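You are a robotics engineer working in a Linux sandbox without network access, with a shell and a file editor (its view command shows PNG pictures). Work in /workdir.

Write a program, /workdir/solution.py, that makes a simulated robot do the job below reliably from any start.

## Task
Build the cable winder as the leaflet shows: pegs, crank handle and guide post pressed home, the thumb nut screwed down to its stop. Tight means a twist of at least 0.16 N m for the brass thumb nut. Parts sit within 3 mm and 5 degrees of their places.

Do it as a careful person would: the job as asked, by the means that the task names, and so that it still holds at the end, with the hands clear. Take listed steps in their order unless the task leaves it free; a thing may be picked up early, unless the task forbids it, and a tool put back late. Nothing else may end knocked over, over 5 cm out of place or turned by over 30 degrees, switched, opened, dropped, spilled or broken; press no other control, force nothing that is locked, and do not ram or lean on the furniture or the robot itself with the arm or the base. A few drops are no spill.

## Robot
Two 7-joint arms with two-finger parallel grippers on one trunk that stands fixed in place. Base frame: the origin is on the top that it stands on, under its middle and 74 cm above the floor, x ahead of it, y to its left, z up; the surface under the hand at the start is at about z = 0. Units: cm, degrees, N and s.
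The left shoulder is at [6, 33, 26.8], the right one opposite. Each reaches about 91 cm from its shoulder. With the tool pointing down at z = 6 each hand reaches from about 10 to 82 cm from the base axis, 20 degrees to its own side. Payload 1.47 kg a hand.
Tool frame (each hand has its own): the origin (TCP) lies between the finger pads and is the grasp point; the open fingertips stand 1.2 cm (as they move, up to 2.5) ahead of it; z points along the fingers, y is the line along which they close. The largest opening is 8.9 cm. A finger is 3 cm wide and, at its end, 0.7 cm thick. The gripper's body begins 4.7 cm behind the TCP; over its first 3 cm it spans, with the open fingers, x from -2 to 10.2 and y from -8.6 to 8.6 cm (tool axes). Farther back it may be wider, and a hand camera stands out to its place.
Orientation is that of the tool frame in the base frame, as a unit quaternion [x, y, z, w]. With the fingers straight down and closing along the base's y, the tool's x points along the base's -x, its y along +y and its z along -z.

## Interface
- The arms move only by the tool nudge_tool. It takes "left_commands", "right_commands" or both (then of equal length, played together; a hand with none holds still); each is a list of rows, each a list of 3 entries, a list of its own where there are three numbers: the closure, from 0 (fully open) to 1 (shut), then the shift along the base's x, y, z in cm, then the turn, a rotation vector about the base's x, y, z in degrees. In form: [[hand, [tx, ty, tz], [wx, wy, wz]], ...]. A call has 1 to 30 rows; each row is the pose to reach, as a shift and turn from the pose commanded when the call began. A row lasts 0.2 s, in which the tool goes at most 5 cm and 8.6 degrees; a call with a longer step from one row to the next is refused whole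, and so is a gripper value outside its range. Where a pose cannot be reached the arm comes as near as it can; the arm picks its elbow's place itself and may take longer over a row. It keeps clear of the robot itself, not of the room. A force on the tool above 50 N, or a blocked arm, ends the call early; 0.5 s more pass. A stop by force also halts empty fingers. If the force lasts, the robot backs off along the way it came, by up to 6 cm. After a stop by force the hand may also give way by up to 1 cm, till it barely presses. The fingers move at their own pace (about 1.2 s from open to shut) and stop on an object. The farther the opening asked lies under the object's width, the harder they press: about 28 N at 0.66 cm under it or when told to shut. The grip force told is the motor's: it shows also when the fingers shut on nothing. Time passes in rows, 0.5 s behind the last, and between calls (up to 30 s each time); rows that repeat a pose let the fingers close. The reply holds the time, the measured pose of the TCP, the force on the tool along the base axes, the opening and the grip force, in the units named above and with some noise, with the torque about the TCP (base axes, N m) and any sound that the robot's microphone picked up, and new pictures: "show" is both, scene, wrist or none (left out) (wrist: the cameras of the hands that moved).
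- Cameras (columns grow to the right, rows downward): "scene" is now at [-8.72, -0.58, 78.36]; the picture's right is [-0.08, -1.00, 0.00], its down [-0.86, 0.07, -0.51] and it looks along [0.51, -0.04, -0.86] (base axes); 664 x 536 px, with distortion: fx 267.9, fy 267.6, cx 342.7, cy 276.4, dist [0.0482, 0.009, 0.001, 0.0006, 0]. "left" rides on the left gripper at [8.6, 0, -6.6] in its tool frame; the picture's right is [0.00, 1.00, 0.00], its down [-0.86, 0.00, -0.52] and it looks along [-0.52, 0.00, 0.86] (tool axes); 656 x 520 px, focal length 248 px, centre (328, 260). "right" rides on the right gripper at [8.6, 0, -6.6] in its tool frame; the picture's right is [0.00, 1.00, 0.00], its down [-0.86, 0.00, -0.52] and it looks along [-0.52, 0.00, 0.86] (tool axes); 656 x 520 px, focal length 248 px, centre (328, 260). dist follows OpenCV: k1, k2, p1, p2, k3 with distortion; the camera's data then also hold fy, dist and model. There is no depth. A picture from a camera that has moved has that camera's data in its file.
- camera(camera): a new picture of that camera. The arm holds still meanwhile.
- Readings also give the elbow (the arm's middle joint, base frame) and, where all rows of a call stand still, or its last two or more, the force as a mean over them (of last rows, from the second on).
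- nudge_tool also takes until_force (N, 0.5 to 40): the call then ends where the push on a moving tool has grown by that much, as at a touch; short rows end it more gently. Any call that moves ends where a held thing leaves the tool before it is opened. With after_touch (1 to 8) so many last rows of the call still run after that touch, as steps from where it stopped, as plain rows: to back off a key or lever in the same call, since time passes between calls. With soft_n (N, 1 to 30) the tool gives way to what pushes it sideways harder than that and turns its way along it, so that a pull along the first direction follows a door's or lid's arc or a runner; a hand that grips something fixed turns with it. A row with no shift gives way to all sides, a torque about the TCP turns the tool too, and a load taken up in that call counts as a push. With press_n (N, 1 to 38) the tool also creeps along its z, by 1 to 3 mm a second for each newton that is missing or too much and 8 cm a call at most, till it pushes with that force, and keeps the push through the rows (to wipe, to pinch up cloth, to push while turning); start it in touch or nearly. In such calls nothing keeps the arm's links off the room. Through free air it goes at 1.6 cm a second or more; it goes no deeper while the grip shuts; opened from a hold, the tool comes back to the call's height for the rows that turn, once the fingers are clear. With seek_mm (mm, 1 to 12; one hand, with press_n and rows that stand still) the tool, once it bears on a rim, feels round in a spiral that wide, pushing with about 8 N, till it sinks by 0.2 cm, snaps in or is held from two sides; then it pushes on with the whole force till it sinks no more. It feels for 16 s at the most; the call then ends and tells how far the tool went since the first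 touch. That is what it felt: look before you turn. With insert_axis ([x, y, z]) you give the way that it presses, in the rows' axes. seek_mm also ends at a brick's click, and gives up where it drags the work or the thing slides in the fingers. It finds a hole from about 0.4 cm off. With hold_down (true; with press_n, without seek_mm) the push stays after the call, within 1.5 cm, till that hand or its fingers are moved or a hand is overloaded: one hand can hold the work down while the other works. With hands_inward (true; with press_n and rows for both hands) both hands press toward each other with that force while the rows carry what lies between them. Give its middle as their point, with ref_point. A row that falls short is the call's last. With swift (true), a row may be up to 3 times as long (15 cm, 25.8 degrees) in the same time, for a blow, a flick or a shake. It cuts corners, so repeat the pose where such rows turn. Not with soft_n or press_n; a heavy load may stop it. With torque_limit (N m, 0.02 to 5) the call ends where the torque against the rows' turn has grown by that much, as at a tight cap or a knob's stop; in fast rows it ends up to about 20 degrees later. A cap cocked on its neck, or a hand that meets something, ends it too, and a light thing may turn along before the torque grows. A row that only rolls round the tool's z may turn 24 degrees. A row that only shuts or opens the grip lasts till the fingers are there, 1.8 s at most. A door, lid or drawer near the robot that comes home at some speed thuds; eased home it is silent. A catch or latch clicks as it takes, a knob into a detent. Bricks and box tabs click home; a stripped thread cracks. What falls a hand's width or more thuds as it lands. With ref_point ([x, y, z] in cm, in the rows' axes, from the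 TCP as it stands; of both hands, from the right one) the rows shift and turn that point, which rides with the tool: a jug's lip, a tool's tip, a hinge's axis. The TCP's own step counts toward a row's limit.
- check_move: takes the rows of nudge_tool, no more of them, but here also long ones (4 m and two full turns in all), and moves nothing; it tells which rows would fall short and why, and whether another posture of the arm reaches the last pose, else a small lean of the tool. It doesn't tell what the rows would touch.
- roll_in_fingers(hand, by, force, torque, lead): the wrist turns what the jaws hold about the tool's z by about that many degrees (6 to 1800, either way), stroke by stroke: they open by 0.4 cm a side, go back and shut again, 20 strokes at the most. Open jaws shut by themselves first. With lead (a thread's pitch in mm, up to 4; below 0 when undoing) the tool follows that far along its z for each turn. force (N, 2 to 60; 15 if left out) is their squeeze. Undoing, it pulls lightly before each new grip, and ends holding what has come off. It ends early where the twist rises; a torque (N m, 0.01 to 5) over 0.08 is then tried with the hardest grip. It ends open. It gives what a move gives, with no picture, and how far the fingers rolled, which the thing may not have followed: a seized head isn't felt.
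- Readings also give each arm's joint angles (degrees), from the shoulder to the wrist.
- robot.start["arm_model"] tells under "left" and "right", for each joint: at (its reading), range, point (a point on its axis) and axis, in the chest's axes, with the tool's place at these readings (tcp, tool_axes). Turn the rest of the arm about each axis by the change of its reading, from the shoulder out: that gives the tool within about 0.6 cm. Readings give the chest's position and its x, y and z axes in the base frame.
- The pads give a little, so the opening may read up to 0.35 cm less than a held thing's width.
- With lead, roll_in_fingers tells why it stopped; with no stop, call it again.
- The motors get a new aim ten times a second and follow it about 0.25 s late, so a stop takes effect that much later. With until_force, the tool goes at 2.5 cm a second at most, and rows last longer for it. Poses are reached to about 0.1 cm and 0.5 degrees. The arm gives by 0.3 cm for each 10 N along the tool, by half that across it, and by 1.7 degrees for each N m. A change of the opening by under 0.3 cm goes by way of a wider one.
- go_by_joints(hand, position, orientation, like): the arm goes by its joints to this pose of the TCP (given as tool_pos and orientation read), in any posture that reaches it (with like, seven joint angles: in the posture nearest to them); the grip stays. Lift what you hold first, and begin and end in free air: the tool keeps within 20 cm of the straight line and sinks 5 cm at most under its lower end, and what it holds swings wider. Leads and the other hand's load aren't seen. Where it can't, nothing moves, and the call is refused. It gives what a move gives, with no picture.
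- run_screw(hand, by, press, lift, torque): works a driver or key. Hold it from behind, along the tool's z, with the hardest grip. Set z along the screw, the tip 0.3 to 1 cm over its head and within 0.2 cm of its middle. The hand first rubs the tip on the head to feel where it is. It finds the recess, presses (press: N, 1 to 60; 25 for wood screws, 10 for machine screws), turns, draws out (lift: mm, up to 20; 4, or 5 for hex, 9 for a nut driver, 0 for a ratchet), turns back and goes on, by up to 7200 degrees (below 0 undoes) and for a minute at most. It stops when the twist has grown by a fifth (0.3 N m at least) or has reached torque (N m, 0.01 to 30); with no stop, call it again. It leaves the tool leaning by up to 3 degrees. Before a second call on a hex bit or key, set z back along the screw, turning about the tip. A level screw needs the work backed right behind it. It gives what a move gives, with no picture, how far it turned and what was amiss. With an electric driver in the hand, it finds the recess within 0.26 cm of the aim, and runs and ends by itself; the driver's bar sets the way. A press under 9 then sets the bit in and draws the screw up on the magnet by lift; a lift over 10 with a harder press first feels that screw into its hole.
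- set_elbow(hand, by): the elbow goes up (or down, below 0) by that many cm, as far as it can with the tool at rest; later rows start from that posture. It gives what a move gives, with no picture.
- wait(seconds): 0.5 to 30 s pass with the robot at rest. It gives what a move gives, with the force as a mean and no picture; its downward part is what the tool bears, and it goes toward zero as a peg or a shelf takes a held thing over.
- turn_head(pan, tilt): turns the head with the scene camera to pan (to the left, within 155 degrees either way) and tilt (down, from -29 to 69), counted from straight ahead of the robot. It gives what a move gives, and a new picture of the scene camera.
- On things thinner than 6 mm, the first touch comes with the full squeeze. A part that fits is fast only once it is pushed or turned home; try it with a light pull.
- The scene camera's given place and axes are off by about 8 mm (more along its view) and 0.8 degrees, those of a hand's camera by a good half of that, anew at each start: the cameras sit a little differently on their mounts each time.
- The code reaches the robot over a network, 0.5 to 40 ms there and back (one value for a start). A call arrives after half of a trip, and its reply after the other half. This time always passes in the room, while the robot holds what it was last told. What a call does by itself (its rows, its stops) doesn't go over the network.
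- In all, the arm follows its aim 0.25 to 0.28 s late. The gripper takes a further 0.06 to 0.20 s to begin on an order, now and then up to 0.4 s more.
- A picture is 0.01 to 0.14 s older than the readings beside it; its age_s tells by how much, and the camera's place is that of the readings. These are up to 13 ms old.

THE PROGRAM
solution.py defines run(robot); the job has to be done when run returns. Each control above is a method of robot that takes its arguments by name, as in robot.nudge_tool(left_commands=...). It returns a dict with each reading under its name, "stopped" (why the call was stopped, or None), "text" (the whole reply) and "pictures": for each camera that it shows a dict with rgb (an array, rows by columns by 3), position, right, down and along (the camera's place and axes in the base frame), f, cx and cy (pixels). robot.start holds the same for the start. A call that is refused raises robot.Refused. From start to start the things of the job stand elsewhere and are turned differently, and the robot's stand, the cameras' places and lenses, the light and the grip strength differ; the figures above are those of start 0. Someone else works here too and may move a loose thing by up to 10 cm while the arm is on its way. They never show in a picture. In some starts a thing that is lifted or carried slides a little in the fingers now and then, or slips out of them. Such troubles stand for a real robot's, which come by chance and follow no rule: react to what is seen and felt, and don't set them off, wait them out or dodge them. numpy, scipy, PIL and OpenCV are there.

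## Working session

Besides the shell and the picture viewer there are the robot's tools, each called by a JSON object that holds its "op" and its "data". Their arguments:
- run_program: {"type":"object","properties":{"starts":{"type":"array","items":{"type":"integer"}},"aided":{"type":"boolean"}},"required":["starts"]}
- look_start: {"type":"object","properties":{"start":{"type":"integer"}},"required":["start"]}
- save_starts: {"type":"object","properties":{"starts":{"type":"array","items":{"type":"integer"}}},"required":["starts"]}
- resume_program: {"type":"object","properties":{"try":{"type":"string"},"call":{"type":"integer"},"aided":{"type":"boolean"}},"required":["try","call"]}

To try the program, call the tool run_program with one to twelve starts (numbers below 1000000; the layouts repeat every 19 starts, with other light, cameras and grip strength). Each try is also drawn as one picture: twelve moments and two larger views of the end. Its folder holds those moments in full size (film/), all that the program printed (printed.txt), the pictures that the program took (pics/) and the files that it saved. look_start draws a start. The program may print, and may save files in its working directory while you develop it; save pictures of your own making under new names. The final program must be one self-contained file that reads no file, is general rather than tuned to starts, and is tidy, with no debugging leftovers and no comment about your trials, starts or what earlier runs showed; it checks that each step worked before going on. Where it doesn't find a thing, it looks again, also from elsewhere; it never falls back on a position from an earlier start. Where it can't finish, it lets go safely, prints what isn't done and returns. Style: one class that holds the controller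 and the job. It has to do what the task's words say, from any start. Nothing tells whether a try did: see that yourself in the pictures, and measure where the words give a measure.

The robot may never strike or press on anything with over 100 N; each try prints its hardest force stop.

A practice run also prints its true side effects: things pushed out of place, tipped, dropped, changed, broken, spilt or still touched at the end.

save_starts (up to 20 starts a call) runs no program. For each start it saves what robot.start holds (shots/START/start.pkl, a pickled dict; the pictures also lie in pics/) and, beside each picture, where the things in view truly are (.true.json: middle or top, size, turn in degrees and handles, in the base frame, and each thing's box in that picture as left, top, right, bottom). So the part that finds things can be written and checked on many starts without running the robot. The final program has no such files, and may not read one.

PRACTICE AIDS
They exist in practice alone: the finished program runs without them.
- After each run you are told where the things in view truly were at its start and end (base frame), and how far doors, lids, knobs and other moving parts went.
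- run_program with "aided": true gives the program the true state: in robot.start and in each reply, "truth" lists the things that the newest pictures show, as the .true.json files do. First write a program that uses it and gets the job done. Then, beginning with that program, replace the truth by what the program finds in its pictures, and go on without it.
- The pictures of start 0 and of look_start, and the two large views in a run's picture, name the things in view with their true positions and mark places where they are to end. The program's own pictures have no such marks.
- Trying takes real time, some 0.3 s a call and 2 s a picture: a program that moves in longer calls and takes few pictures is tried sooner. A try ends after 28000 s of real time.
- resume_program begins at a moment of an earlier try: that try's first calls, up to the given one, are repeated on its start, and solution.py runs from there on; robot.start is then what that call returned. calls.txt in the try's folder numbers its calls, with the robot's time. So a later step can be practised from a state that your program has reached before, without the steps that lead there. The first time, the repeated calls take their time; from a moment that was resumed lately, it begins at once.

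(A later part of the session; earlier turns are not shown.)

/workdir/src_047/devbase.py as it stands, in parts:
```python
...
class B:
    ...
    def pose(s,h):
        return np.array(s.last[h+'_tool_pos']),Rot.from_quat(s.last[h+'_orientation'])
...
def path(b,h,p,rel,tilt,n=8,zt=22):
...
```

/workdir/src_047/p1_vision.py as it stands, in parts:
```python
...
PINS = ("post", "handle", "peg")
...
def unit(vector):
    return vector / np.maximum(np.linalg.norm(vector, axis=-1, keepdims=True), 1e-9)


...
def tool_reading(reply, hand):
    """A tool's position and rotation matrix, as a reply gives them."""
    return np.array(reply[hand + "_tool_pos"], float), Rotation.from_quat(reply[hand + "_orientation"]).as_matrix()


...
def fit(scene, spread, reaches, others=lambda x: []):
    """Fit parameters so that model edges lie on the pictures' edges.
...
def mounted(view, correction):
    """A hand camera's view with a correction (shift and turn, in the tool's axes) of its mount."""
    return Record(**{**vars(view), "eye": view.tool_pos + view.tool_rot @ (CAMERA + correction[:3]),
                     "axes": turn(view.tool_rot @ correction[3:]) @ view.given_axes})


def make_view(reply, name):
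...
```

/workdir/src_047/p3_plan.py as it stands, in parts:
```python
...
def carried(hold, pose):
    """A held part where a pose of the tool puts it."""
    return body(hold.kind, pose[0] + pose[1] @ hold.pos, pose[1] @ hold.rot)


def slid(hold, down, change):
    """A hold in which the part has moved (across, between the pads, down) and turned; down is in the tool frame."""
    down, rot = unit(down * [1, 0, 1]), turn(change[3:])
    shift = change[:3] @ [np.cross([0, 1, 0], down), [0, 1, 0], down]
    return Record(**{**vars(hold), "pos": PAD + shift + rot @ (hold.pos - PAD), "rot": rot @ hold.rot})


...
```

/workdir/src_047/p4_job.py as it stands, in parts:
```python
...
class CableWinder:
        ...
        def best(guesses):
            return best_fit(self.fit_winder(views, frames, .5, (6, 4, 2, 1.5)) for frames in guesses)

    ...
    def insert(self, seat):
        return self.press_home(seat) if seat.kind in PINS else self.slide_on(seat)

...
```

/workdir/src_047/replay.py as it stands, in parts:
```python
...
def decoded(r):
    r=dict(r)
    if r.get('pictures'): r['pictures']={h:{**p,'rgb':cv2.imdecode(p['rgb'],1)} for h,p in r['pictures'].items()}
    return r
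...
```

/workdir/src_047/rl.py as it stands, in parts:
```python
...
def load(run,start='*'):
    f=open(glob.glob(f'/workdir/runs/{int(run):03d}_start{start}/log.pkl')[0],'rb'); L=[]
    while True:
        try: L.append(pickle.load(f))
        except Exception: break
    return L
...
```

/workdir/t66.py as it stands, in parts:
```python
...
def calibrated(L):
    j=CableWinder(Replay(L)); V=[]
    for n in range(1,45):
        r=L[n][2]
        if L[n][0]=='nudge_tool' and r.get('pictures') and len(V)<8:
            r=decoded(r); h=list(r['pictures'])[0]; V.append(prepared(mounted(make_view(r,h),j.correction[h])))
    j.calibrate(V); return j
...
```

```bash
cd /workdir && sed -n 248,300p runs/047_start407/printed.txt | cut -c1-240
```

```text
   213 t412 nudge r 1 [35.27, 1.94, 3.38] F [-0.3, 0.2, 0.3] w 1.33 19.1 e53 until_force=6  
   214 t415 nudge r 13 [35.34, 1.94, 2.61] F [-0.5, -0.2, 0.1] w 1.33 19.5 e53 until_force=2 stopped in row 11 (right hand): the force on the tool changed by as mu 
   215 t416 nudge r 3 [35.34, 1.94, 2.61] F [-0.4, -0.1, -0.6] w 3.15 0.0 e53  
   216 t419 nudge r 10 [35.35, 1.91, 17.5] F [0.6, -0.2, 0.0] w 3.15 0.1 e56  
PICK right peg at [33.68  4.79  0.7 ] tilt 55 swing 72 cost 1.8
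   219 t425 nudge r 20 [35.76, 1.18, 17.47] F [0.5, -0.6, -0.7] w 3.15 0.1 e56  
   220 t428 nudge r 14 [36.0, 0.81, 17.48] F [0.2, 0.0, 0.1] w 3.15 0.1 e35  
   221 t429 nudge r 1 [36.02, 0.81, 17.49] F [0.0, 0.3, -1.3] w 3.15 0.1 e36 show=wrist  
  * track_part [33.64  4.88  0.7 ] ['0.69'] ['0.69/102']
   222 t435 nudge r 9 [35.87, 0.87, 5.24] F [-0.2, 0.3, -0.6] w 3.15 0.1 e32 until_force=6  
   223 t435 nudge r 1 [35.87, 0.86, 5.27] F [-1.0, 0.0, 0.2] w 3.15 0.0 e32 show=wrist  
  * track_part [33.66  4.84  0.7 ] ['0.72', '0.69'] ['0.69/100']
   224 t436 nudge r 1 [35.93, 0.82, 4.73] F [-0.8, 0.6, -0.3] w 3.15 0.0 e32 until_force=6  
   225 t437 nudge r 1 [35.96, 0.8, 3.55] F [-0.7, -0.3, 0.2] w 3.15 0.1 e31 until_force=6  
   226 t438 nudge r 1 [35.96, 0.78, 2.8] F [-0.6, 0.6, -0.3] w 3.15 0.1 e30 until_force=6  
   227 t440 nudge r 3 [35.97, 0.78, 2.81] F [-0.6, -0.3, 0.3] w 1.36 20.6 e31  
   228 t440 nudge r 1 [35.97, 0.78, 2.81] F [0.4, -0.2, 0.2] w 1.36 21.0 e31 show=wrist  
  * track_hold peg [ 0.96 -0.05  5.06] [-0.58  0.   -0.82] first 0.73 best 0.73 TRUE [-0.54 -0.04  2.94] tilt 90/91 err [-0.02 -0.01 -0.04] ['0.73/89']
   229 t443 nudge r 10 [36.04, 0.79, 17.59] F [-0.1, 0.3, -0.3] w 1.36 20.9 e36  
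MOUNT right peg at [21.09  3.79  3.2 ] tilt -35 swing 88 cost 1.3
   231 t448 nudge r 18 [19.07, 4.59, 18.93] F [0.9, 0.6, -0.5] w 1.36 20.9 e56  
   232 t448 nudge r 1 [19.12, 4.62, 18.95] F [0.5, 0.4, -0.8] w 1.36 21.0 e56 show=wrist  
  * track_hold peg [ 1.05 -0.08  5.17] [-0.58  0.01 -0.82] first 0.49 best 0.50 TRUE [-1.14  0.03  3.34] tilt 24/1 err [ 0.67 -0.07 -0.32] ['0.47/100']
  * track_winder [24.13  4.2 ] -83.0 spool [-0.05 -0.01] -81.9 ['0.87/548']
   233 t453 nudge r 6 [19.11, 4.61, 10.56] F [-0.3, -0.1, -0.3] w 1.36 21.4 e55 until_force=6  
   234 t454 nudge r 1 [19.09, 4.63, 10.02] F [-0.1, -0.1, 0.4] w 1.36 21.0 e55 until_force=6  
   235 t454 nudge r 1 [19.09, 4.61, 10.03] F [-0.1, -0.3, -0.4] w 1.36 20.7 e55 show=wrist  
  * track_hold peg [ 1.06 -0.07  5.17] [-0.58  0.02 -0.82] first 0.62 best 0.62 TRUE [-1.1   0.03  3.28] tilt 24/0 err [ 0.63 -0.07 -0.25] ['0.51/89']
  * track_winder [24.15  4.28] -82.8 spool [-0.08 -0.05] -82.5 ['0.67/379']
   236 t455 nudge r 1 [19.21, 4.63, 9.74] F [0.2, -0.6, 0.7] w 1.36 20.5 e54 until_force=6  
   237 t456 nudge r 1 [19.12, 4.64, 9.44] F [-0.3, -0.6, -1.3] w 1.36 20.3 e54 until_force=6  
   238 t457 nudge r 1 [19.11, 4.74, 9.35] F [0.2, -0.8, -1.3] w 1.36 20.0 e54 until_force=6  
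   239 t458 nudge r 1 [19.11, 4.73, 9.19] F [-0.9, -0.9, -0.1] w 1.36 20.9 e54 until_force=6  
   240 t460 nudge r 14 [19.08, 4.76, 8.71] F [-0.8, -0.7, 1.2] w 1.36 21.0 e54 until_force=5 stopped in row 7 (right hand): the force on the tool changed by as muc 
   241 t462 nudge r 8 [18.74, 5.01, 8.2] F [-4.4, 0.7, 9.3] w 1.39 21.0 e54 press_n=13  
   242 t464 nudge r 8 [18.75, 4.94, 6.7] F [-8.3, -3.8, 17.9] w 1.39 20.7 e53 press_n=20  
   243 t466 nudge r 3 [18.67, 4.94, 6.75] F [-0.7, 0.5, 0.6] w 2.39 0.1 e53  
   244 t468 nudge r 8 [19.13, 4.8, 16.85] F [-0.9, -0.3, 0.2] w 2.39 0.2 e56  
   245 t469 nudge r 1 [19.15, 4.8, 16.84] F [-0.2, 0.3, -0.7] w 2.39 0.0 e56 show=wrist  
  * is_seated ('peg', False, array([ 0.  ,  0.01, -0.01, -0.  ])) ['0.42/84']
  * complete failed ['0.42/84']
Trouble: the peg isn't seen at its seat.
RECOVER 
   246 t470 nudge r 3 [19.15, 4.8, 16.84] F [1.2, -0.2, 0.5] w 2.39 0.0 e56  
   247 t471 nudge r 1 [19.14, 4.78, 17.56] F [-0.2, 0.0, -0.2] w 2.39 0.0 e56  
SURVEY 
   249 t475 nudge r 14 [24.03, -5.9, 22.91] F [0.4, 0.5, 0.3] w 0.6 0.0 e45  
   250 t475 nudge r 1 [24.03, -5.88, 22.9] F [-0.1, 0.1, -0.4] w 0.6 0.1 e45 show=wrist  
   252 t479 nudge r 16 [37.97, 4.29, 23.12] F [-0.3, -0.2, -0.4] w 0.6 0.1 e53  
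   253 t480 nudge r 1 [37.97, 4.27, 23.11] F [-0.9, -0.3, -0.4] w 0.6 0.1 e54 show=wrist  
   255 t484 nudge r 16 [40.04, -13.78, 22.88] F [0.2, -0.3, -0.2] w 0.6 0.0 e54  
   256 t484 nudge r 1 [40.04, -13.76, 22.88] F [0.0, -0.4, 1.6] w 0.6 0.1 e54 show=wrist  
   258 t489 nudge r 18 [27.91, -21.73, 23.03] F [0.3, 0.1, -0.2] w 0.6 0.1 e51  
```

```bash
cd /workdir && cat > t67.py <<'E'
import glob,re,collections,numpy as np
# statistics of track_hold results in logged runs
rows=[]
for f in sorted(glob.glob('runs/0[34]*_start*/printed.txt')):
    for l in open(f):
        m=re.search(r'\* track_hold (\w+) \[(.*?)\] \[(.*?)\] first ([\d.]+) best ([\d.]+) (.*)',l)
        if m: rows.append((f.split('/')[1],m[1],np.array(m[3].split(),float),float(m[4]),float(m[5]),m[6]))
print(len(rows))
for kind in ('ring','blue','peg','yellow','nut','handle','post'):
    for slant in (0,1):
        r=[x for x in rows if x[1]==kind and (x[2][2]>-.9)==slant and x[0]>='035']
        if r: print(kind,'slant' if slant else 'plain',len(r),np.percentile([x[3] for x in r],[0,2,5,10,25,50,75]).round(2), 'below .65:',sum(x[3]<.65 for x in r))
for x in rows:
    if x[0]>='035' and x[3]<.65 and x[1] in('peg','handle','post'): print(x[0],x[1],x[2],x[3],x[4],x[5][:110])
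E
python3 t67.py | head -150
```

```text
1251
ring plain 77 [0.44 0.59 0.64 0.68 0.74 0.81 0.86] below .65: 6
ring slant 5 [0.76 0.76 0.77 0.78 0.81 0.81 0.87] below .65: 0
blue plain 71 [0.58 0.62 0.64 0.67 0.72 0.78 0.84] below .65: 6
blue slant 3 [0.64 0.64 0.65 0.66 0.7  0.76 0.76] below .65: 1
peg plain 211 [0.49 0.57 0.59 0.62 0.67 0.73 0.79] below .65: 34
peg slant 162 [0.49 0.51 0.58 0.61 0.66 0.71 0.75] below .65: 30
yellow plain 72 [0.55 0.68 0.7  0.7  0.76 0.79 0.85] below .65: 1
nut plain 78 [0.28 0.31 0.65 0.67 0.72 0.77 0.81] below .65: 4
nut slant 14 [0.52 0.52 0.52 0.54 0.58 0.69 0.81] below .65: 7
handle plain 54 [0.58 0.64 0.67 0.75 0.78 0.83 0.9 ] below .65: 2
handle slant 38 [0.44 0.52 0.63 0.65 0.69 0.75 0.79] below .65: 4
post plain 44 [0.74 0.74 0.74 0.75 0.82 0.86 0.88] below .65: 0
post slant 50 [0.54 0.58 0.62 0.65 0.72 0.78 0.86] below .65: 4
042_start214 peg [-0.31  0.01 -0.95] 0.54 0.54 TRUE [ 0.51 -0.01  2.46] tilt 0/0 err [-0.14  0.03  0.07] ['0.35/99']
042_start214 post [-0.57 -0.02 -0.82] 0.61 0.61 TRUE [2.31 0.14 4.46] tilt 1/1 err [-0.12 -0.03  0.14] ['0.33/120']
042_start24 peg [-0.57 -0.   -0.82] 0.61 0.61 TRUE [1.05 0.03 2.39] tilt 1/0 err [-0.17 -0.03  0.17] ['0.55/85']
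042_start24 peg [-0.31 -0.   -0.95] 0.62 0.62 TRUE [0.64 0.03 2.65] tilt 1/0 err [-0.09 -0.04  0.02] ['0.42/98']
042_start400 peg [-0.58 -0.02 -0.81] 0.59 0.59 TRUE [ 0.88 -0.03  2.46] tilt 0/1 err [-0.08  0.06  0.03] ['0.32/100']
042_start400 peg [-0.59 -0.02 -0.81] 0.62 0.62 TRUE [ 0.93 -0.04  2.44] tilt 1/0 err [-0.11  0.04  0.07] ['0.52/87']
042_start401 peg [-0. -0. -1.] 0.64 0.64 TRUE [0.   0.   2.23] tilt 0/0 err [-0.08 -0.01  0.02] ['0.41/90']
042_start404 peg [ 0.  0. -1.] 0.63 0.63 TRUE [ 0.19 -0.    2.14] tilt 0/0 err [-0.21  0.06  0.06] ['0.28/91']
042_start404 peg [ 0.01  0.   -1.  ] 0.6 0.6 TRUE [-0.26  0.01  2.12] tilt 0/1 err [-0.04  0.04  0.05] ['0.32/86']
042_start404 peg [ 0.02  0.   -1.  ] 0.63 0.63 TRUE [-0.19  0.    2.21] tilt 1/0 err [-0.13  0.06 -0.09] ['0.34/83']
042_start404 peg [-0.01  0.   -1.  ] 0.59 0.59 TRUE [-0.22  0.05  2.18] tilt 1/2 err [-0.08  0.02 -0.04] ['0.40/77']
042_start404 peg [-0.31 -0.01 -0.95] 0.58 0.58 TRUE [0.6  0.02 2.44] tilt 0/0 err [-0.17  0.05  0.11] ['0.26/96']
042_start404 peg [-0.32 -0.   -0.95] 0.49 0.49 TRUE [ 0.61 -0.03  2.41] tilt 0/0 err [-0.18  0.11  0.08] ['0.38/99']
042_start404 peg [-0.32 -0.01 -0.95] 0.61 0.61 TRUE [ 0.65 -0.02  2.46] tilt 1/0 err [-0.23  0.1   0.03] ['0.23/51']
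042_start404 post [-0.58  0.01 -0.82] 0.58 0.58 TRUE [ 2.49 -0.05  4.29] tilt 0/1 err [-0.16  0.11  0.17] ['0.30/119']
042_start404 post [-0.93  0.01 -0.36] 0.54 0.54 TRUE [ 1.17 -0.02  2.82] tilt 87/87 err [-0.    0.06 -0.1 ] ['0.41/136']
042_start405 peg [-0. -0. -1.] 0.59 0.59 TRUE [ 0.02 -0.03  2.21] tilt 1/0 err [-0.02  0.05  0.06] ['0.31/86']
042_start405 peg [ 0.  0. -1.] 0.57 0.57 TRUE [ 0.07 -0.05  2.23] tilt 0/0 err [-0.07  0.08  0.02] ['0.34/93']
042_start405 peg [-0.  0. -1.] 0.64 0.64 TRUE [0.16 0.01 2.2 ] tilt 0/0 err [-0.14  0.01  0.06] ['0.26/93']
042_start405 peg [-0.  0. -1.] 0.56 0.56 TRUE [0.02 0.02 2.1 ] tilt 0/0 err [-0.06 -0.02  0.05] ['0.44/93']
042_start408 peg [ 0.01  0.   -1.  ] 0.62 0.62 TRUE [ 0.01 -0.01  2.19] tilt 0/0 err [-0.   -0.01  0.06] ['0.38/82']
042_start408 handle [ 0. -0. -1.] 0.58 0.58 TRUE [0.14 0.01 2.52] tilt 1/1 err [-0.05  0.04  0.07] ['0.39/65']
042_start410 peg [-0. -0. -1.] 0.63 0.63 TRUE [ 0.02 -0.02  2.24] tilt 0/0 err [-0.    0.05 -0.05] ['0.35/94']
042_start410 peg [-0.01  0.   -1.  ] 0.64 0.64 TRUE [-0.07  0.01  2.22] tilt 0/0 err [0.09 0.02 0.01] ['0.46/82']
044_start412 peg [ 0.  0. -1.] 0.56 0.56 TRUE [0.05 0.05 2.11] tilt 0/1 err [-0.08 -0.05  0.06] ['0.33/94']
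044_start412 peg [-0.58  0.01 -0.82] 0.59 0.59 TRUE [-0.7   0.01  2.95] tilt 1/1 err [ 0.05  0.02 -0.07] ['0.33/87']
044_start413 peg [-0.57 -0.01 -0.82] 0.6 0.6 TRUE [0.95 0.   2.47] tilt 0/1 err [-0.06  0.02  0.11] ['0.30/100']
044_start413 peg [-0.08 -1.   -0.  ] 0.64 0.64 TRUE [ 0.98 -0.01  1.81] tilt 89/90 err [ 0.01 -0.05  0.  ] ['0.32/95']
044_start413 peg [-0.58 -0.01 -0.81] 0.53 0.58 TRUE [-0.67 -0.06  2.92] tilt 0/1 err [ 0.05  0.06 -0.03] ['0.30/84']
044_start413 post [-0.52  0.   -0.85] 0.64 0.64 TRUE [0.57 0.06 4.33] tilt 1/1 err [-0.09 -0.01 -0.12] ['0.27/116']
044_start415 peg [-0.  1.  0.] 0.61 0.61 TRUE [1.21 0.   1.71] tilt 89/90 err [-0.03  0.1  -0.  ] ['0.22/93']
044_start417 peg [-0.  0. -1.] 0.59 0.59 TRUE [0.07 0.   2.16] tilt 1/0 err [-0.06  0.03  0.06] ['0.50/94']
044_start417 peg [-0.01  0.   -1.  ] 0.61 0.61 TRUE [ 0.06 -0.01  2.36] tilt 1/1 err [-0.05  0.04  0.02] ['0.49/83']
044_start417 handle [-0.57  0.02 -0.82] 0.44 0.47 TRUE [-0.2  -0.02  3.25] tilt 4/1 err [-0.05  0.03 -0.03] ['0.28/82']
044_start417 handle [-0.57  0.   -0.82] 0.55 0.55 TRUE [-0.27 -0.01  3.33] tilt 5/1 err [-0.1  -0.03 -0.07] ['0.28/81']
044_start419 peg [-0.58  0.01 -0.82] 0.64 0.64 TRUE [ 0.95 -0.05  2.45] tilt 0/0 err [-0.11  0.06  0.09] ['0.39/101']
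044_start419 peg [-0.57  0.   -0.82] 0.6 0.6 TRUE [-0.58  0.02  2.78] tilt 90/90 err [-0.01  0.01 -0.02] ['0.50/100']
044_start419 peg [-0.57  0.01 -0.82] 0.63 0.63 TRUE [-0.58  0.03  2.79] tilt 90/90 err [ 0.01 -0.02  0.02] ['0.45/99']
044_start422 peg [ 0. -0. -1.] 0.63 0.63 TRUE [ 0.12 -0.04  2.18] tilt 0/0 err [-0.02  0.07  0.06] ['0.40/94']
044_start422 peg [ 0.  0. -1.] 0.63 0.63 TRUE [ 0.03 -0.03  2.14] tilt 0/0 err [-0.06  0.06  0.06] ['0.29/94']
044_start422 peg [ 0.  0. -1.] 0.61 0.61 TRUE [-0.05 -0.04  2.16] tilt 0/0 err [0.02 0.1  0.01] ['0.33/84']
044_start422 peg [-0.01  0.   -1.  ] 0.6 0.6 TRUE [0.1  0.   2.21] tilt 1/0 err [-0.12  0.07  0.06] ['0.37/94']
044_start422 peg [-0.01 -0.   -1.  ] 0.59 0.59 TRUE [ 0.01 -0.02  2.27] tilt 0/0 err [-0.03  0.11  0.01] ['0.34/90']
046_start422 peg [ 0.01 -1.    0.  ] 0.63 0.63 TRUE [-0.45 -0.05  1.74] tilt 91/90 err [0.05 0.07 0.  ] ['0.32/92']
046_start422 peg [-0.57 -0.01 -0.82] 0.61 0.61 TRUE [-0.68  0.03  3.02] tilt 89/90 err [-0.03 -0.06 -0.05] ['0.52/101']
046_start422 peg [-0.58 -0.   -0.82] 0.58 0.58 TRUE [-0.66  0.02  2.99] tilt 1/0 err [-0.04 -0.02 -0.01] ['0.32/101']
046_start422 peg [-0.58  0.01 -0.81] 0.5 0.5 TRUE [-0.61 -0.03  2.96] tilt 1/1 err [-0.08  0.05  0.04] ['0.49/86']
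046_start422 handle [ 0.31  0.01 -0.95] 0.64 0.64 TRUE [-0.54  0.01  2.82] tilt 0/0 err [-0.03 -0.05  0.03] ['0.50/76']
047_start400 peg [-0.95  0.01  0.31] 0.5 0.5 TRUE [ 2.18 -0.06  1.71] tilt 90/90 err [-0.04  0.07  0.01] ['0.10/104']
047_start400 handle [-0.53  0.   -0.85] 0.64 0.64 TRUE [-0.3   0.02  3.09] tilt 3/1 err [-0.02  0.02 -0.02] ['0.31/83']
047_start402 peg [ 0.  0. -1.] 0.63 0.63 TRUE [-0.01 -0.01  2.17] tilt 0/0 err [-0.06  0.07  0.06] ['0.32/93']
047_start402 peg [-0.01 -0.   -1.  ] 0.6 0.6 TRUE [ 0.12 -0.05  2.08] tilt 1/0 err [-0.14  0.1   0.06] ['0.45/93']
047_start403 peg [-0.  0. -1.] 0.62 0.62 TRUE [-0.    0.01  2.27] tilt 1/0 err [-0.04 -0.05 -0.01] ['0.48/78']
047_start403 peg [ 0.01 -0.   -1.  ] 0.61 0.61 TRUE [ 0.   -0.01  2.06] tilt 0/1 err [-0.06  0.    0.06] ['0.34/88']
047_start403 peg [ 1.    0.   -0.01] 0.55 0.6 TRUE [-0.79  0.04  2.06] tilt 90/89 err [ 0.06 -0.05  0.01] ['0.37/97']
047_start403 peg [-0.57  0.01 -0.82] 0.61 0.62 TRUE [-0.57  0.02  2.88] tilt 2/1 err [-0.02 -0.08 -0.  ] ['0.57/87']
047_start405 peg [-0.  0. -1.] 0.62 0.62 TRUE [ 0.06 -0.02  2.21] tilt 0/0 err [0.02 0.02 0.06] ['0.37/93']
047_start405 peg [ 0.01  0.01 -1.  ] 0.62 0.62 TRUE [0.06 0.04 2.3 ] tilt 0/0 err [ 0.02 -0.05 -0.05] ['0.43/91']
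047_start405 peg [-1.    0.   -0.01] 0.57 0.57 TRUE [ 0.71 -0.04  2.02] tilt 90/89 err [0.07 0.04 0.01] ['0.30/102']
047_start407 peg [ 0.01 -0.   -1.  ] 0.59 0.59 TRUE [ 0.01 -0.06  2.2 ] tilt 0/0 err [-0.03  0.13  0.06] ['0.36/92']
047_start407 peg [-0.58  0.01 -0.82] 0.49 0.5 TRUE [-1.14  0.03  3.34] tilt 24/1 err [ 0.67 -0.07 -0.32] ['0.47/100']
047_start407 peg [-0.58  0.02 -0.82] 0.62 0.62 TRUE [-1.1   0.03  3.28] tilt 24/0 err [ 0.63 -0.07 -0.25] ['0.51/89']
047_start407 peg [-0.57  0.01 -0.82] 0.62 0.62 TRUE [-0.75 -0.01  2.94] tilt 4/0 err [ 0.06  0.03 -0.06] ['0.45/101']
047_start407 peg [-0.57  0.01 -0.82] 0.57 0.58 TRUE [-0.76  0.03  2.92] tilt 3/0 err [ 0.07  0.   -0.03] ['0.48/88']
047_start409 peg [-0.57  0.01 -0.82] 0.63 0.66 TRUE [-0.62  0.01  2.83] tilt 90/90 err [0.03 0.01 0.05] ['0.59/101']
047_start409 peg [-0.57  0.01 -0.82] 0.62 0.62 TRUE [-0.57  0.    2.88] tilt 0/1 err [-0.01  0.01  0.01] ['0.41/86']
047_start410 peg [-0.  0. -1.] 0.64 0.64 TRUE [0.06 0.01 2.21] tilt 0/0 err [0.05 0.01 0.01] ['0.50/82']
047_start410 handle [-1.    0.   -0.03] 0.64 0.64 TRUE [1.14 0.03 1.9 ] tilt 90/88 err [0.03 0.03 0.17] ['0.24/98']
047_start414 peg [-0.58 -0.01 -0.82] 0.59 0.62 TRUE [-0.56  0.01  3.03] tilt 0/1 err [ 0.02  0.06 -0.12] ['0.42/99']
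047_start414 peg [-0.02  1.   -0.  ] 0.61 0.61 TRUE [ 0.13 -0.02  1.61] tilt 89/90 err [-0.12  0.05  0.18] ['0.00/0']
047_start416 peg [-1.    0.01 -0.02] 0.51 0.51 TRUE [ 0.73 -0.02  1.94] tilt 90/89 err [-0.01  0.05  0.01] ['0.24/110']
047_start416 peg [-0.57  0.01 -0.82] 0.61 0.71 TRUE [-0.53 -0.05  2.92] tilt 90/90 err [-0.05  0.04 -0.05] ['0.55/101']
047_start418 peg [-0.01 -0.   -1.  ] 0.57 0.65 TRUE [ 0.18 -0.02  2.05] tilt 0/0 err [-0.23 -0.01  0.24] ['0.49/66']
047_start418 peg [-0.58 -0.02 -0.82] 0.63 0.63 TRUE [-0.58  0.04  2.92] tilt 1/1 err [-0.04 -0.08 -0.06] ['0.50/86']
```

```bash
cd /workdir && cat > t68.py <<'E'
import glob,re,numpy as np
# 13 N presses: sideways travel and force, by whether a snap was heard
def vec(s): return np.array(s.split(','),float)
out=[]
for f in sorted(glob.glob('runs/0[2-4]*_start*/printed.txt')):
    prev=None; L=[l for l in open(f) if re.match(r'\s+\d+ t\d+ nudge',l)]
    for i,l in enumerate(L):
        if 'press_n=13' in l:
            m=re.search(r'\[(.*?)\] F \[(.*?)\]',l); p=re.search(r'\[(.*?)\] F \[(.*?)\]',L[i-1])
            d=vec(m[1])-vec(p[1]); F=vec(m[2])
            out.append((f.split('/')[1],'snap' in l or 'snap' in L[i-1],np.hypot(*d[:2]),d[2],np.hypot(*F[:2]),F[2],L[i+1].strip()[:130]))
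s=np.array([o[2:6] for o in out if o[1]]); print(len(s),np.percentile(s,[50,90,99,100],axis=0).round(2))
for o in out:
    if not o[1]: print(o[0],np.round(o[2:6],2),o[6])
E
python3 t68.py
```

```text
408 [[ 0.12 -0.63  3.7  12.8 ]
 [ 0.2  -0.57  5.82 14.1 ]
 [ 0.25 -0.54  7.23 15.19]
 [ 0.28 -0.53  7.35 15.7 ]]
021_start24 [ 0.04 -0.06  1.34 12.5 ] 164 t308 nudge r 4 [27.3, -36.32, 10.37] F [-0.3, 0.2, -0.3] w 1.41 21.1 e56
021_start24 [ 0.08 -0.07  1.77 13.2 ] 174 t318 nudge r 4 [27.36, -36.1, 10.32] F [0.0, 1.0, 0.7] w 1.41 20.7 e56
021_start24 [ 0.11 -0.06  2.55 13.1 ] 184 t328 nudge r 4 [27.34, -36.19, 10.41] F [0.0, 0.3, -0.4] w 1.41 20.6 e57
024_start16 [ 0.33 -0.28  3.84 12.  ] 113 t216 nudge l 8 [22.05, 0.23, 8.04] F [-1.2, 3.2, 19.7] w 1.4 17.2 e56 press_n=20
025_start38 [ 0.17 -0.09  2.09 12.  ] 219 t446 nudge r 4 [34.03, 0.88, 9.98] F [-0.5, -0.6, 0.2] w 1.39 15.9 e55
026_start50 [ 0.09 -0.07  0.6  11.3 ] 248 t437 nudge r 4 [26.47, 3.04, 10.57] F [0.1, 0.6, 0.8] w 1.4 18.4 e53
027_start57 [ 0.15 -0.06  1.82 14.5 ] 332 t613 nudge r 4 [28.35, -1.21, 9.79] F [-1.2, -1.0, 0.1] w 1.42 16.9 e56
044_start417 [ 0.09 -0.83  1.39  7.1 ] 735 t1513 nudge r 8 [32.56, -7.83, 12.74] F [-0.9, -2.7, 20.1] w 1.55 16.1 e56 press_n=20  snap
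047_start407 [ 0.42 -0.51  4.46  9.3 ] 242 t464 nudge r 8 [18.75, 4.94, 6.7] F [-8.3, -3.8, 17.9] w 1.39 20.7 e53 press_n=20
047_start407 [ 0.08 -0.82  1.35  7.1 ] 304 t593 nudge l 8 [26.66, -0.45, 7.13] F [-1.3, 0.2, 14.1] w 1.36 21.1 e43 press_n=20  snap, thud, thud
047_start410 [ 0.15 -0.11  1.28 12.4 ] 654 t1340 nudge l 4 [19.66, -4.76, 14.87] F [-0.1, -0.2, 0.1] w 1.58 21.3 e53
047_start410 [ 0.1  -0.08  1.48 12.7 ] 664 t1351 nudge l 4 [19.63, -4.62, 14.92] F [0.2, 0.0, 0.7] w 1.58 21.2 e53
047_start410 [ 0.06 -0.12  2.66 12.3 ] 674 t1362 nudge l 4 [19.76, -4.66, 14.88] F [0.4, -0.7, -0.1] w 1.58 21.0 e53
047_start410 [ 0.05 -0.09  1.92 12.  ] 684 t1372 nudge l 4 [19.38, -4.61, 14.81] F [0.3, -0.2, -0.7] w 1.58 20.9 e53
```

```bash
cd /workdir && cat > t69.py <<'E'
import sys,re,glob,time,pickle; sys.path.insert(0,'src')
from t66 import *
# wide search on every logged hold of a pin with a weak first share
res=[]
for f in sorted(glob.glob('runs/04[247]_start*/printed.txt')):
    cases=[];n=None
    for l in open(f):
        m=re.match(r'\s+(\d+) t\d+ nudge (\w) .*show=wrist',l)
        if m: n,h=int(m[1]),{'l':'left','r':'right'}[m[2]]
        m=re.search(r'\* track_hold (\w+) \[(.*?)\] \[(.*?)\] first ([\d.]+) best ([\d.]+) (.*)',l)
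        if m and m[1] in PINS and float(m[4])<.66: cases.append((n,h,m[1],np.array(m[2].split(),float),unit(np.array(m[3].split(),float)),m[6][:40]))
    if not cases: continue
    run,st=re.search(r'(\d+)_start(\d+)',f).groups(); L=load(run,st); j=calibrated(L)
    for n,h,kind,pos,z,tr in cases:
        if abs(z[1])>.5: continue
        y=unit(np.array([0,1.,0])-z*z[1]); grasp=Record(kind=kind,pos=pos,rot=np.array([np.cross(y,z),y,z]).T,width=1.36)
        r=decoded(L[n][2]); view=mounted(make_view(r,h),j.correction[h]); pose=tool_reading(r,h); down=-pose[1][2]
        t0=time.time(); best={}
        for tip in (-30,-20,-10,0,10,20,30):
            rows=[]
            for depth in (-.5,0,.5,1,1.5):
                start=slid(grasp,down,np.array([0,0,depth,0,tip,0]))
                ft=fit(lambda x:[(view,carried(slid(start,down,x),pose))],(.02,.1,.3,.5,1.5,3),(6,4,2,1.5))
                rows.append(np.average([ft.share,.6],weights=[ft.counts[0],15]))
            best[tip]=max(rows)
            if tip==0: first=rows[1]
        print(run,st,n,kind,z,'first %.2f'%first,np.array(list(best.values())),'gain %.2f'%(max(v for t,v in best.items() if abs(t)>10)-best[0]),tr,'%.1fs'%(time.time()-t0),flush=True)
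E
timeout 560 python3 t69.py
```

```text
042 214 153 peg [-0.  0. -1.] first 0.64 [0.61 0.55 0.59 0.64 0.59 0.52 0.48] gain -0.03 TRUE [-0.02  0.06  2.13] tilt 1/1 err [- 0.4s
042 214 184 peg [ 0.  0. -1.] first 0.62 [0.51 0.55 0.61 0.62 0.55 0.47 0.46] gain -0.07 TRUE [ 0.1  -0.06  2.19] tilt 1/0 err [- 0.4s
042 214 239 peg [-0.31  0.01 -0.95] first 0.55 [0.56 0.53 0.57 0.55 0.44 0.42 0.5 ] gain 0.01 TRUE [ 0.51 -0.01  2.46] tilt 0/0 err [- 0.4s
042 214 351 post [-0.57 -0.02 -0.82] first 0.59 [0.4  0.48 0.59 0.59 0.52 0.41 0.36] gain -0.11 TRUE [2.31 0.14 4.46] tilt 1/1 err [-0.1 0.6s
042 24 263 peg [-0.57 -0.   -0.82] first 0.61 [0.49 0.57 0.56 0.61 0.66 0.52 0.46] gain -0.04 TRUE [1.05 0.03 2.39] tilt 1/0 err [-0.1 0.6s
042 24 288 peg [-0.31 -0.   -0.95] first 0.62 [0.62 0.56 0.62 0.62 0.47 0.46 0.43] gain 0.00 TRUE [0.64 0.03 2.65] tilt 1/0 err [-0.0 0.5s
042 400 212 peg [-0.58 -0.02 -0.81] first 0.61 [0.48 0.47 0.48 0.61 0.58 0.45 0.45] gain -0.13 TRUE [ 0.88 -0.03  2.46] tilt 0/1 err [- 0.4s
042 400 215 peg [-0.59 -0.02 -0.81] first 0.65 [0.47 0.55 0.54 0.65 0.62 0.57 0.43] gain -0.08 TRUE [ 0.93 -0.04  2.44] tilt 1/0 err [- 0.4s
042 401 205 peg [-0. -0. -1.] first 0.63 [0.51 0.53 0.54 0.63 0.58 0.48 0.49] gain -0.09 TRUE [0.   0.   2.23] tilt 0/0 err [-0.0 0.4s
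042 404 165 peg [ 0.  0. -1.] first 0.66 [0.49 0.51 0.5  0.66 0.49 0.54 0.51] gain -0.12 TRUE [ 0.19 -0.    2.14] tilt 0/0 err [- 0.6s
042 404 192 peg [ 0.01  0.   -1.  ] first 0.61 [0.55 0.58 0.46 0.61 0.54 0.51 0.51] gain -0.03 TRUE [-0.26  0.01  2.12] tilt 0/1 err [- 0.6s
042 404 196 peg [ 0.02  0.   -1.  ] first 0.56 [0.58 0.6  0.53 0.56 0.55 0.51 0.46] gain 0.04 TRUE [-0.19  0.    2.21] tilt 1/0 err [- 0.8s
042 404 199 peg [-0.01  0.   -1.  ] first 0.56 [0.6  0.58 0.52 0.56 0.55 0.51 0.47] gain 0.04 TRUE [-0.22  0.05  2.18] tilt 1/2 err [- 0.8s
042 404 247 peg [-0.31 -0.01 -0.95] first 0.75 [0.57 0.58 0.6  0.75 0.59 0.53 0.49] gain -0.17 TRUE [0.6  0.02 2.44] tilt 0/0 err [-0.1 0.7s
042 404 251 peg [-0.32 -0.   -0.95] first 0.49 [0.58 0.52 0.49 0.49 0.43 0.45 0.39] gain 0.09 TRUE [ 0.61 -0.03  2.41] tilt 0/0 err [- 0.6s
042 404 254 peg [-0.32 -0.01 -0.95] first 0.50 [0.53 0.45 0.42 0.5  0.42 0.49 0.48] gain 0.03 TRUE [ 0.65 -0.02  2.46] tilt 1/0 err [- 0.7s
042 404 365 post [-0.58  0.01 -0.82] first 0.67 [0.44 0.53 0.59 0.67 0.46 0.43 0.35] gain -0.14 TRUE [ 2.49 -0.05  4.29] tilt 0/1 err [- 0.7s
042 404 428 post [-0.93  0.01 -0.36] first 0.55 [0.57 0.59 0.53 0.58 0.5  0.5  0.48] gain 0.00 TRUE [ 1.17 -0.02  2.82] tilt 87/87 err  0.7s
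042 404 449 post [-0.52 -0.01 -0.85] first 0.65 [0.34 0.45 0.52 0.72 0.72 0.61 0.5 ] gain -0.12 TRUE [0.64 0.05 4.45] tilt 87/86 err [ 0 0.7s
042 404 499 post [-0.48  0.   -0.88] first 0.76 [0.39 0.52 0.66 0.76 0.47 0.34 0.37] gain -0.25 TRUE [0.57 0.05 4.57] tilt 1/0 err [-0.0 0.7s
042 405 104 peg [-0. -0. -1.] first 0.59 [0.51 0.55 0.52 0.59 0.49 0.55 0.48] gain -0.04 TRUE [ 0.02 -0.03  2.21] tilt 1/0 err [- 0.7s
042 405 108 peg [ 0.  0. -1.] first 0.59 [0.5  0.55 0.5  0.59 0.5  0.37 0.44] gain -0.04 TRUE [ 0.07 -0.05  2.23] tilt 0/0 err [- 0.7s
042 405 111 peg [-0. -0. -1.] first 0.63 [0.49 0.63 0.49 0.63 0.56 0.46 0.44] gain -0.00 TRUE [0.09 0.06 2.26] tilt 0/1 err [-0.0 0.6s
042 405 131 peg [-0.  0. -1.] first 0.66 [0.45 0.54 0.52 0.66 0.56 0.5  0.47] gain -0.13 TRUE [0.16 0.01 2.2 ] tilt 0/0 err [-0.1 0.7s
042 405 158 peg [-0.01  0.   -1.  ] first 0.66 [0.57 0.58 0.54 0.66 0.5  0.41 0.43] gain -0.09 TRUE [-0.   -0.01  2.1 ] tilt 0/0 err [- 0.8s
042 405 162 peg [-0.  0. -1.] first 0.59 [0.48 0.49 0.52 0.59 0.55 0.51 0.49] gain -0.08 TRUE [0.02 0.02 2.1 ] tilt 0/0 err [-0.0 0.6s
042 408 198 peg [ 0.01  0.   -1.  ] first 0.64 [0.58 0.65 0.53 0.64 0.59 0.52 0.47] gain 0.01 TRUE [ 0.01 -0.01  2.19] tilt 0/0 err [- 0.6s
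042 408 312 handle [ 0. -0. -1.] first 0.56 [0.58 0.67 0.59 0.56 0.57 0.52 0.47] gain 0.11 TRUE [0.14 0.01 2.52] tilt 1/1 err [-0.0 0.5s
042 410 109 peg [-0. -0. -1.] first 0.61 [0.53 0.59 0.55 0.61 0.55 0.52 0.53] gain -0.02 TRUE [ 0.02 -0.02  2.24] tilt 0/0 err [- 0.4s
042 410 112 peg [-0.01  0.   -1.  ] first 0.62 [0.56 0.63 0.55 0.62 0.52 0.51 0.46] gain 0.02 TRUE [-0.07  0.01  2.22] tilt 0/0 err [0 0.5s
042 410 132 peg [ 0.  0. -1.] first 0.62 [0.46 0.5  0.46 0.62 0.5  0.49 0.45] gain -0.12 TRUE [-0.09 -0.01  2.12] tilt 0/0 err [0 0.5s
044 412 152 peg [ 0.  0. -1.] first 0.58 [0.52 0.6  0.52 0.58 0.47 0.6  0.51] gain 0.02 TRUE [0.05 0.05 2.11] tilt 0/1 err [-0.0 0.4s
044 412 489 peg [-0.58  0.01 -0.82] first 0.63 [0.57 0.5  0.57 0.63 0.56 0.54 0.52] gain -0.06 TRUE [-0.7   0.01  2.95] tilt 1/1 err [  0.4s
044 413 213 peg [-0.57 -0.01 -0.82] first 0.57 [0.52 0.58 0.55 0.57 0.56 0.46 0.43] gain 0.01 TRUE [0.95 0.   2.47] tilt 0/1 err [-0.0 0.4s
044 413 486 peg [-0.58 -0.01 -0.81] first 0.54 [0.52 0.51 0.53 0.6  0.61 0.56 0.55] gain -0.04 TRUE [-0.67 -0.06  2.92] tilt 0/1 err [  0.5s
044 413 765 post [-0.52  0.   -0.85] first 0.67 [0.46 0.52 0.57 0.67 0.47 0.36 0.36] gain -0.15 TRUE [0.57 0.06 4.33] tilt 1/1 err [-0.0 0.5s
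044 417 184 peg [-0.  0. -1.] first 0.57 [0.56 0.65 0.54 0.57 0.5  0.56 0.55] gain 0.08 TRUE [0.07 0.   2.16] tilt 1/0 err [-0.0 0.5s
044 417 188 peg [ 0.    0.01 -1.  ] first 0.66 [0.54 0.66 0.55 0.66 0.45 0.44 0.37] gain -0.00 TRUE [0.01 0.01 2.45] tilt 0/0 err [-0.0 0.5s
044 417 191 peg [-0.01  0.   -1.  ] first 0.60 [0.6  0.65 0.51 0.63 0.5  0.45 0.46] gain 0.02 TRUE [ 0.06 -0.01  2.36] tilt 1/1 err [- 0.5s
044 417 670 handle [-0.57  0.02 -0.82] first 0.46 [0.55 0.58 0.68 0.46 0.54 0.46 0.55] gain 0.12 TRUE [-0.2  -0.02  3.25] tilt 4/1 err [- 0.7s
044 417 725 handle [-0.57  0.   -0.82] first 0.58 [0.6  0.7  0.77 0.58 0.53 0.5  0.43] gain 0.11 TRUE [-0.27 -0.01  3.33] tilt 5/1 err [- 0.8s
044 419 192 peg [-0.58  0.01 -0.82] first 0.63 [0.52 0.52 0.56 0.63 0.6  0.52 0.45] gain -0.11 TRUE [ 0.95 -0.05  2.45] tilt 0/0 err [- 0.6s
044 419 270 peg [-0.57  0.   -0.82] first 0.65 [0.53 0.5  0.62 0.65 0.56 0.51 0.46] gain -0.12 TRUE [-0.58  0.02  2.78] tilt 90/90 err  0.6s
044 419 317 peg [-0.57  0.01 -0.82] first 0.71 [0.53 0.49 0.61 0.71 0.53 0.47 0.44] gain -0.19 TRUE [-0.58  0.03  2.79] tilt 90/90 err  0.6s
044 419 401 peg [-0.58  0.   -0.81] first 0.64 [0.63 0.63 0.67 0.66 0.62 0.58 0.51] gain -0.03 TRUE [-0.57  0.    2.91] tilt 1/0 err [- 0.6s
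044 422 128 peg [ 0. -0. -1.] first 0.60 [0.63 0.48 0.45 0.61 0.56 0.5  0.5 ] gain 0.03 TRUE [ 0.12 -0.04  2.18] tilt 0/0 err [- 0.7s
044 422 212 peg [ 0.  0. -1.] first 0.63 [0.49 0.62 0.46 0.64 0.43 0.49 0.43] gain -0.03 TRUE [ 0.03 -0.03  2.14] tilt 0/0 err [- 0.6s
044 422 216 peg [ 0.  0. -1.] first 0.63 [0.53 0.56 0.54 0.63 0.54 0.47 0.46] gain -0.07 TRUE [-0.05 -0.04  2.16] tilt 0/0 err [0 0.6s
044 422 240 peg [-0.01  0.   -1.  ] first 0.62 [0.54 0.53 0.51 0.62 0.51 0.53 0.48] gain -0.08 TRUE [0.1  0.   2.21] tilt 1/0 err [-0.1 0.8s
044 422 244 peg [-0.01 -0.   -1.  ] first 0.61 [0.58 0.52 0.57 0.61 0.64 0.48 0.54] gain -0.03 TRUE [ 0.01 -0.02  2.27] tilt 0/0 err [- 0.7s
047 400 345 peg [-0.95  0.01  0.31] first 0.52 [0.24 0.26 0.33 0.52 0.45 0.52 0.43] gain -0.00 TRUE [ 2.18 -0.06  1.71] tilt 90/90 err  0.7s
047 400 393 peg [-1.   -0.   -0.02] first 0.68 [0.51 0.53 0.55 0.68 0.59 0.63 0.61] gain -0.05 TRUE [ 0.84 -0.04  1.96] tilt 90/89 err  0.7s
047 400 631 handle [-0.53 -0.01 -0.85] first 0.72 [0.39 0.51 0.7  0.74 0.72 0.59 0.53] gain -0.15 TRUE [-0.29  0.04  3.06] tilt 85/88 err  0.7s
047 400 635 handle [-0.53  0.   -0.85] first 0.60 [0.51 0.61 0.7  0.6  0.48 0.48 0.44] gain 0.01 TRUE [-0.3   0.02  3.09] tilt 3/1 err [- 0.7s
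047 402 226 peg [ 0.  0. -1.] first 0.61 [0.56 0.62 0.53 0.61 0.58 0.58 0.46] gain 0.01 TRUE [-0.01 -0.01  2.17] tilt 0/0 err [- 0.6s
047 402 253 peg [-0.01 -0.   -1.  ] first 0.60 [0.55 0.54 0.45 0.6  0.47 0.48 0.5 ] gain -0.05 TRUE [ 0.12 -0.05  2.08] tilt 1/0 err [- 0.6s
047 402 257 peg [-0.01 -0.   -1.  ] first 0.62 [0.55 0.56 0.53 0.62 0.62 0.57 0.56] gain -0.05 TRUE [ 0.08 -0.02  2.06] tilt 1/0 err [- 0.6s
047 403 160 peg [-0.  0. -1.] first 0.58 [0.5  0.64 0.57 0.58 0.56 0.42 0.5 ] gain 0.05 TRUE [-0.    0.01  2.27] tilt 1/0 err [- 0.6s
047 403 181 peg [ 0.01 -0.   -1.  ] first 0.62 [0.53 0.62 0.59 0.62 0.56 0.59 0.55] gain -0.00 TRUE [ 0.   -0.01  2.06] tilt 0/1 err [- 0.6s
047 403 337 peg [ 1.    0.   -0.01] first 0.50 [0.53 0.5  0.57 0.65 0.72 0.58 0.55] gain -0.06 TRUE [-0.79  0.04  2.06] tilt 90/89 err  0.7s
047 403 368 peg [-0.57  0.01 -0.82] first 0.59 [0.54 0.54 0.63 0.59 0.63 0.52 0.56] gain -0.03 TRUE [-0.57  0.02  2.88] tilt 2/1 err [- 0.6s
047 405 278 peg [-0.  0. -1.] first 0.59 [0.45 0.47 0.45 0.59 0.57 0.58 0.44] gain -0.00 TRUE [ 0.06 -0.02  2.21] tilt 0/0 err [0 0.6s
047 405 282 peg [ 0.01  0.01 -1.  ] first 0.66 [0.47 0.51 0.47 0.66 0.52 0.44 0.46] gain -0.15 TRUE [0.06 0.04 2.3 ] tilt 0/0 err [ 0.0 0.6s
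047 405 305 peg [-1.    0.   -0.01] first 0.56 [0.44 0.46 0.49 0.61 0.6  0.54 0.49] gain -0.07 TRUE [ 0.71 -0.04  2.02] tilt 90/89 err  0.6s
047 407 104 peg [ 0.01 -0.   -1.  ] first 0.58 [0.56 0.62 0.54 0.58 0.55 0.5  0.46] gain 0.04 TRUE [ 0.01 -0.06  2.2 ] tilt 0/0 err [- 0.4s
047 407 232 peg [-0.58  0.01 -0.82] first 0.43 [0.62 0.63 0.53 0.56 0.55 0.52 0.46] gain 0.07 TRUE [-1.14  0.03  3.34] tilt 24/1 err [ 0.4s
047 407 235 peg [-0.58  0.02 -0.82] first 0.61 [0.62 0.57 0.57 0.61 0.63 0.57 0.54] gain 0.01 TRUE [-1.1   0.03  3.28] tilt 24/0 err [ 0.5s
047 407 294 peg [-0.57  0.01 -0.82] first 0.64 [0.54 0.49 0.56 0.64 0.48 0.48 0.47] gain -0.10 TRUE [-0.75 -0.01  2.94] tilt 4/0 err [  0.7s
047 407 297 peg [-0.57  0.01 -0.82] first 0.61 [0.53 0.61 0.62 0.61 0.62 0.53 0.54] gain -0.00 TRUE [-0.76  0.03  2.92] tilt 3/0 err [  0.6s
047 409 157 peg [ 0. -0. -1.] first 0.60 [0.57 0.66 0.57 0.61 0.53 0.47 0.47] gain 0.05 TRUE [0.   0.01 2.23] tilt 1/0 err [-0.0 0.6s
047 409 290 peg [-0.57  0.01 -0.82] first 0.69 [0.56 0.6  0.6  0.7  0.52 0.59 0.51] gain -0.10 TRUE [-0.62  0.01  2.83] tilt 90/90 err  0.6s
047 409 298 peg [-0.57  0.01 -0.82] first 0.63 [0.58 0.57 0.61 0.63 0.71 0.6  0.52] gain -0.04 TRUE [-0.57  0.    2.88] tilt 0/1 err [- 0.6s
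047 410 205 peg [ 0.02 -0.   -1.  ] first 0.67 [0.57 0.63 0.54 0.67 0.53 0.54 0.5 ] gain -0.04 TRUE [-0.    0.    2.16] tilt 0/1 err [0 0.7s
047 410 236 peg [-0.  0. -1.] first 0.64 [0.55 0.59 0.55 0.64 0.61 0.5  0.5 ] gain -0.05 TRUE [0.06 0.01 2.21] tilt 0/0 err [0.05 0.6s
047 410 624 handle [-1.    0.   -0.03] first 0.63 [0.55 0.49 0.52 0.63 0.54 0.6  0.56] gain -0.03 TRUE [1.14 0.03 1.9 ] tilt 90/88 err [0. 0.7s
047 414 197 peg [-0.58 -0.01 -0.82] first 0.60 [0.64 0.61 0.62 0.6  0.57 0.61 0.48] gain 0.04 TRUE [-0.56  0.01  3.03] tilt 0/1 err [  0.6s
047 414 200 peg [-0.57 -0.   -0.82] first 0.64 [0.62 0.61 0.62 0.64 0.72 0.7  0.62] gain 0.06 TRUE [-0.58 -0.03  3.  ] tilt 1/1 err [  0.6s
047 414 312 peg [-0.81  0.01 -0.59] first 0.67 [0.67 0.49 0.56 0.77 0.65 0.42 0.37] gain -0.10 TRUE [-0.72  0.    2.56] tilt 89/89 err  0.7s
047 416 235 peg [-1.    0.01 -0.02] first 0.60 [0.47 0.45 0.45 0.6  0.48 0.6  0.49] gain 0.01 TRUE [ 0.73 -0.02  1.94] tilt 90/89 err  0.6s
047 416 257 peg [-0.57  0.01 -0.82] first 0.65 [0.53 0.5  0.65 0.65 0.51 0.41 0.44] gain -0.13 TRUE [-0.53 -0.05  2.92] tilt 90/90 err  0.6s
047 416 264 peg [-0.58  0.01 -0.82] first 0.67 [0.53 0.55 0.64 0.67 0.67 0.61 0.55] gain -0.06 TRUE [-0.48  0.02  2.89] tilt 0/0 err [- 0.6s
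047 418 296 peg [-0.01 -0.   -1.  ] first 0.65 [0.58 0.68 0.61 0.65 0.61 0.53 0.48] gain 0.03 TRUE [ 0.18 -0.02  2.05] tilt 0/0 err [- 0.7s
047 418 432 peg [-0.58 -0.02 -0.82] first 0.62 [0.55 0.58 0.57 0.62 0.71 0.65 0.64] gain 0.04 TRUE [-0.58  0.04  2.92] tilt 1/1 err [- 0.7s
```

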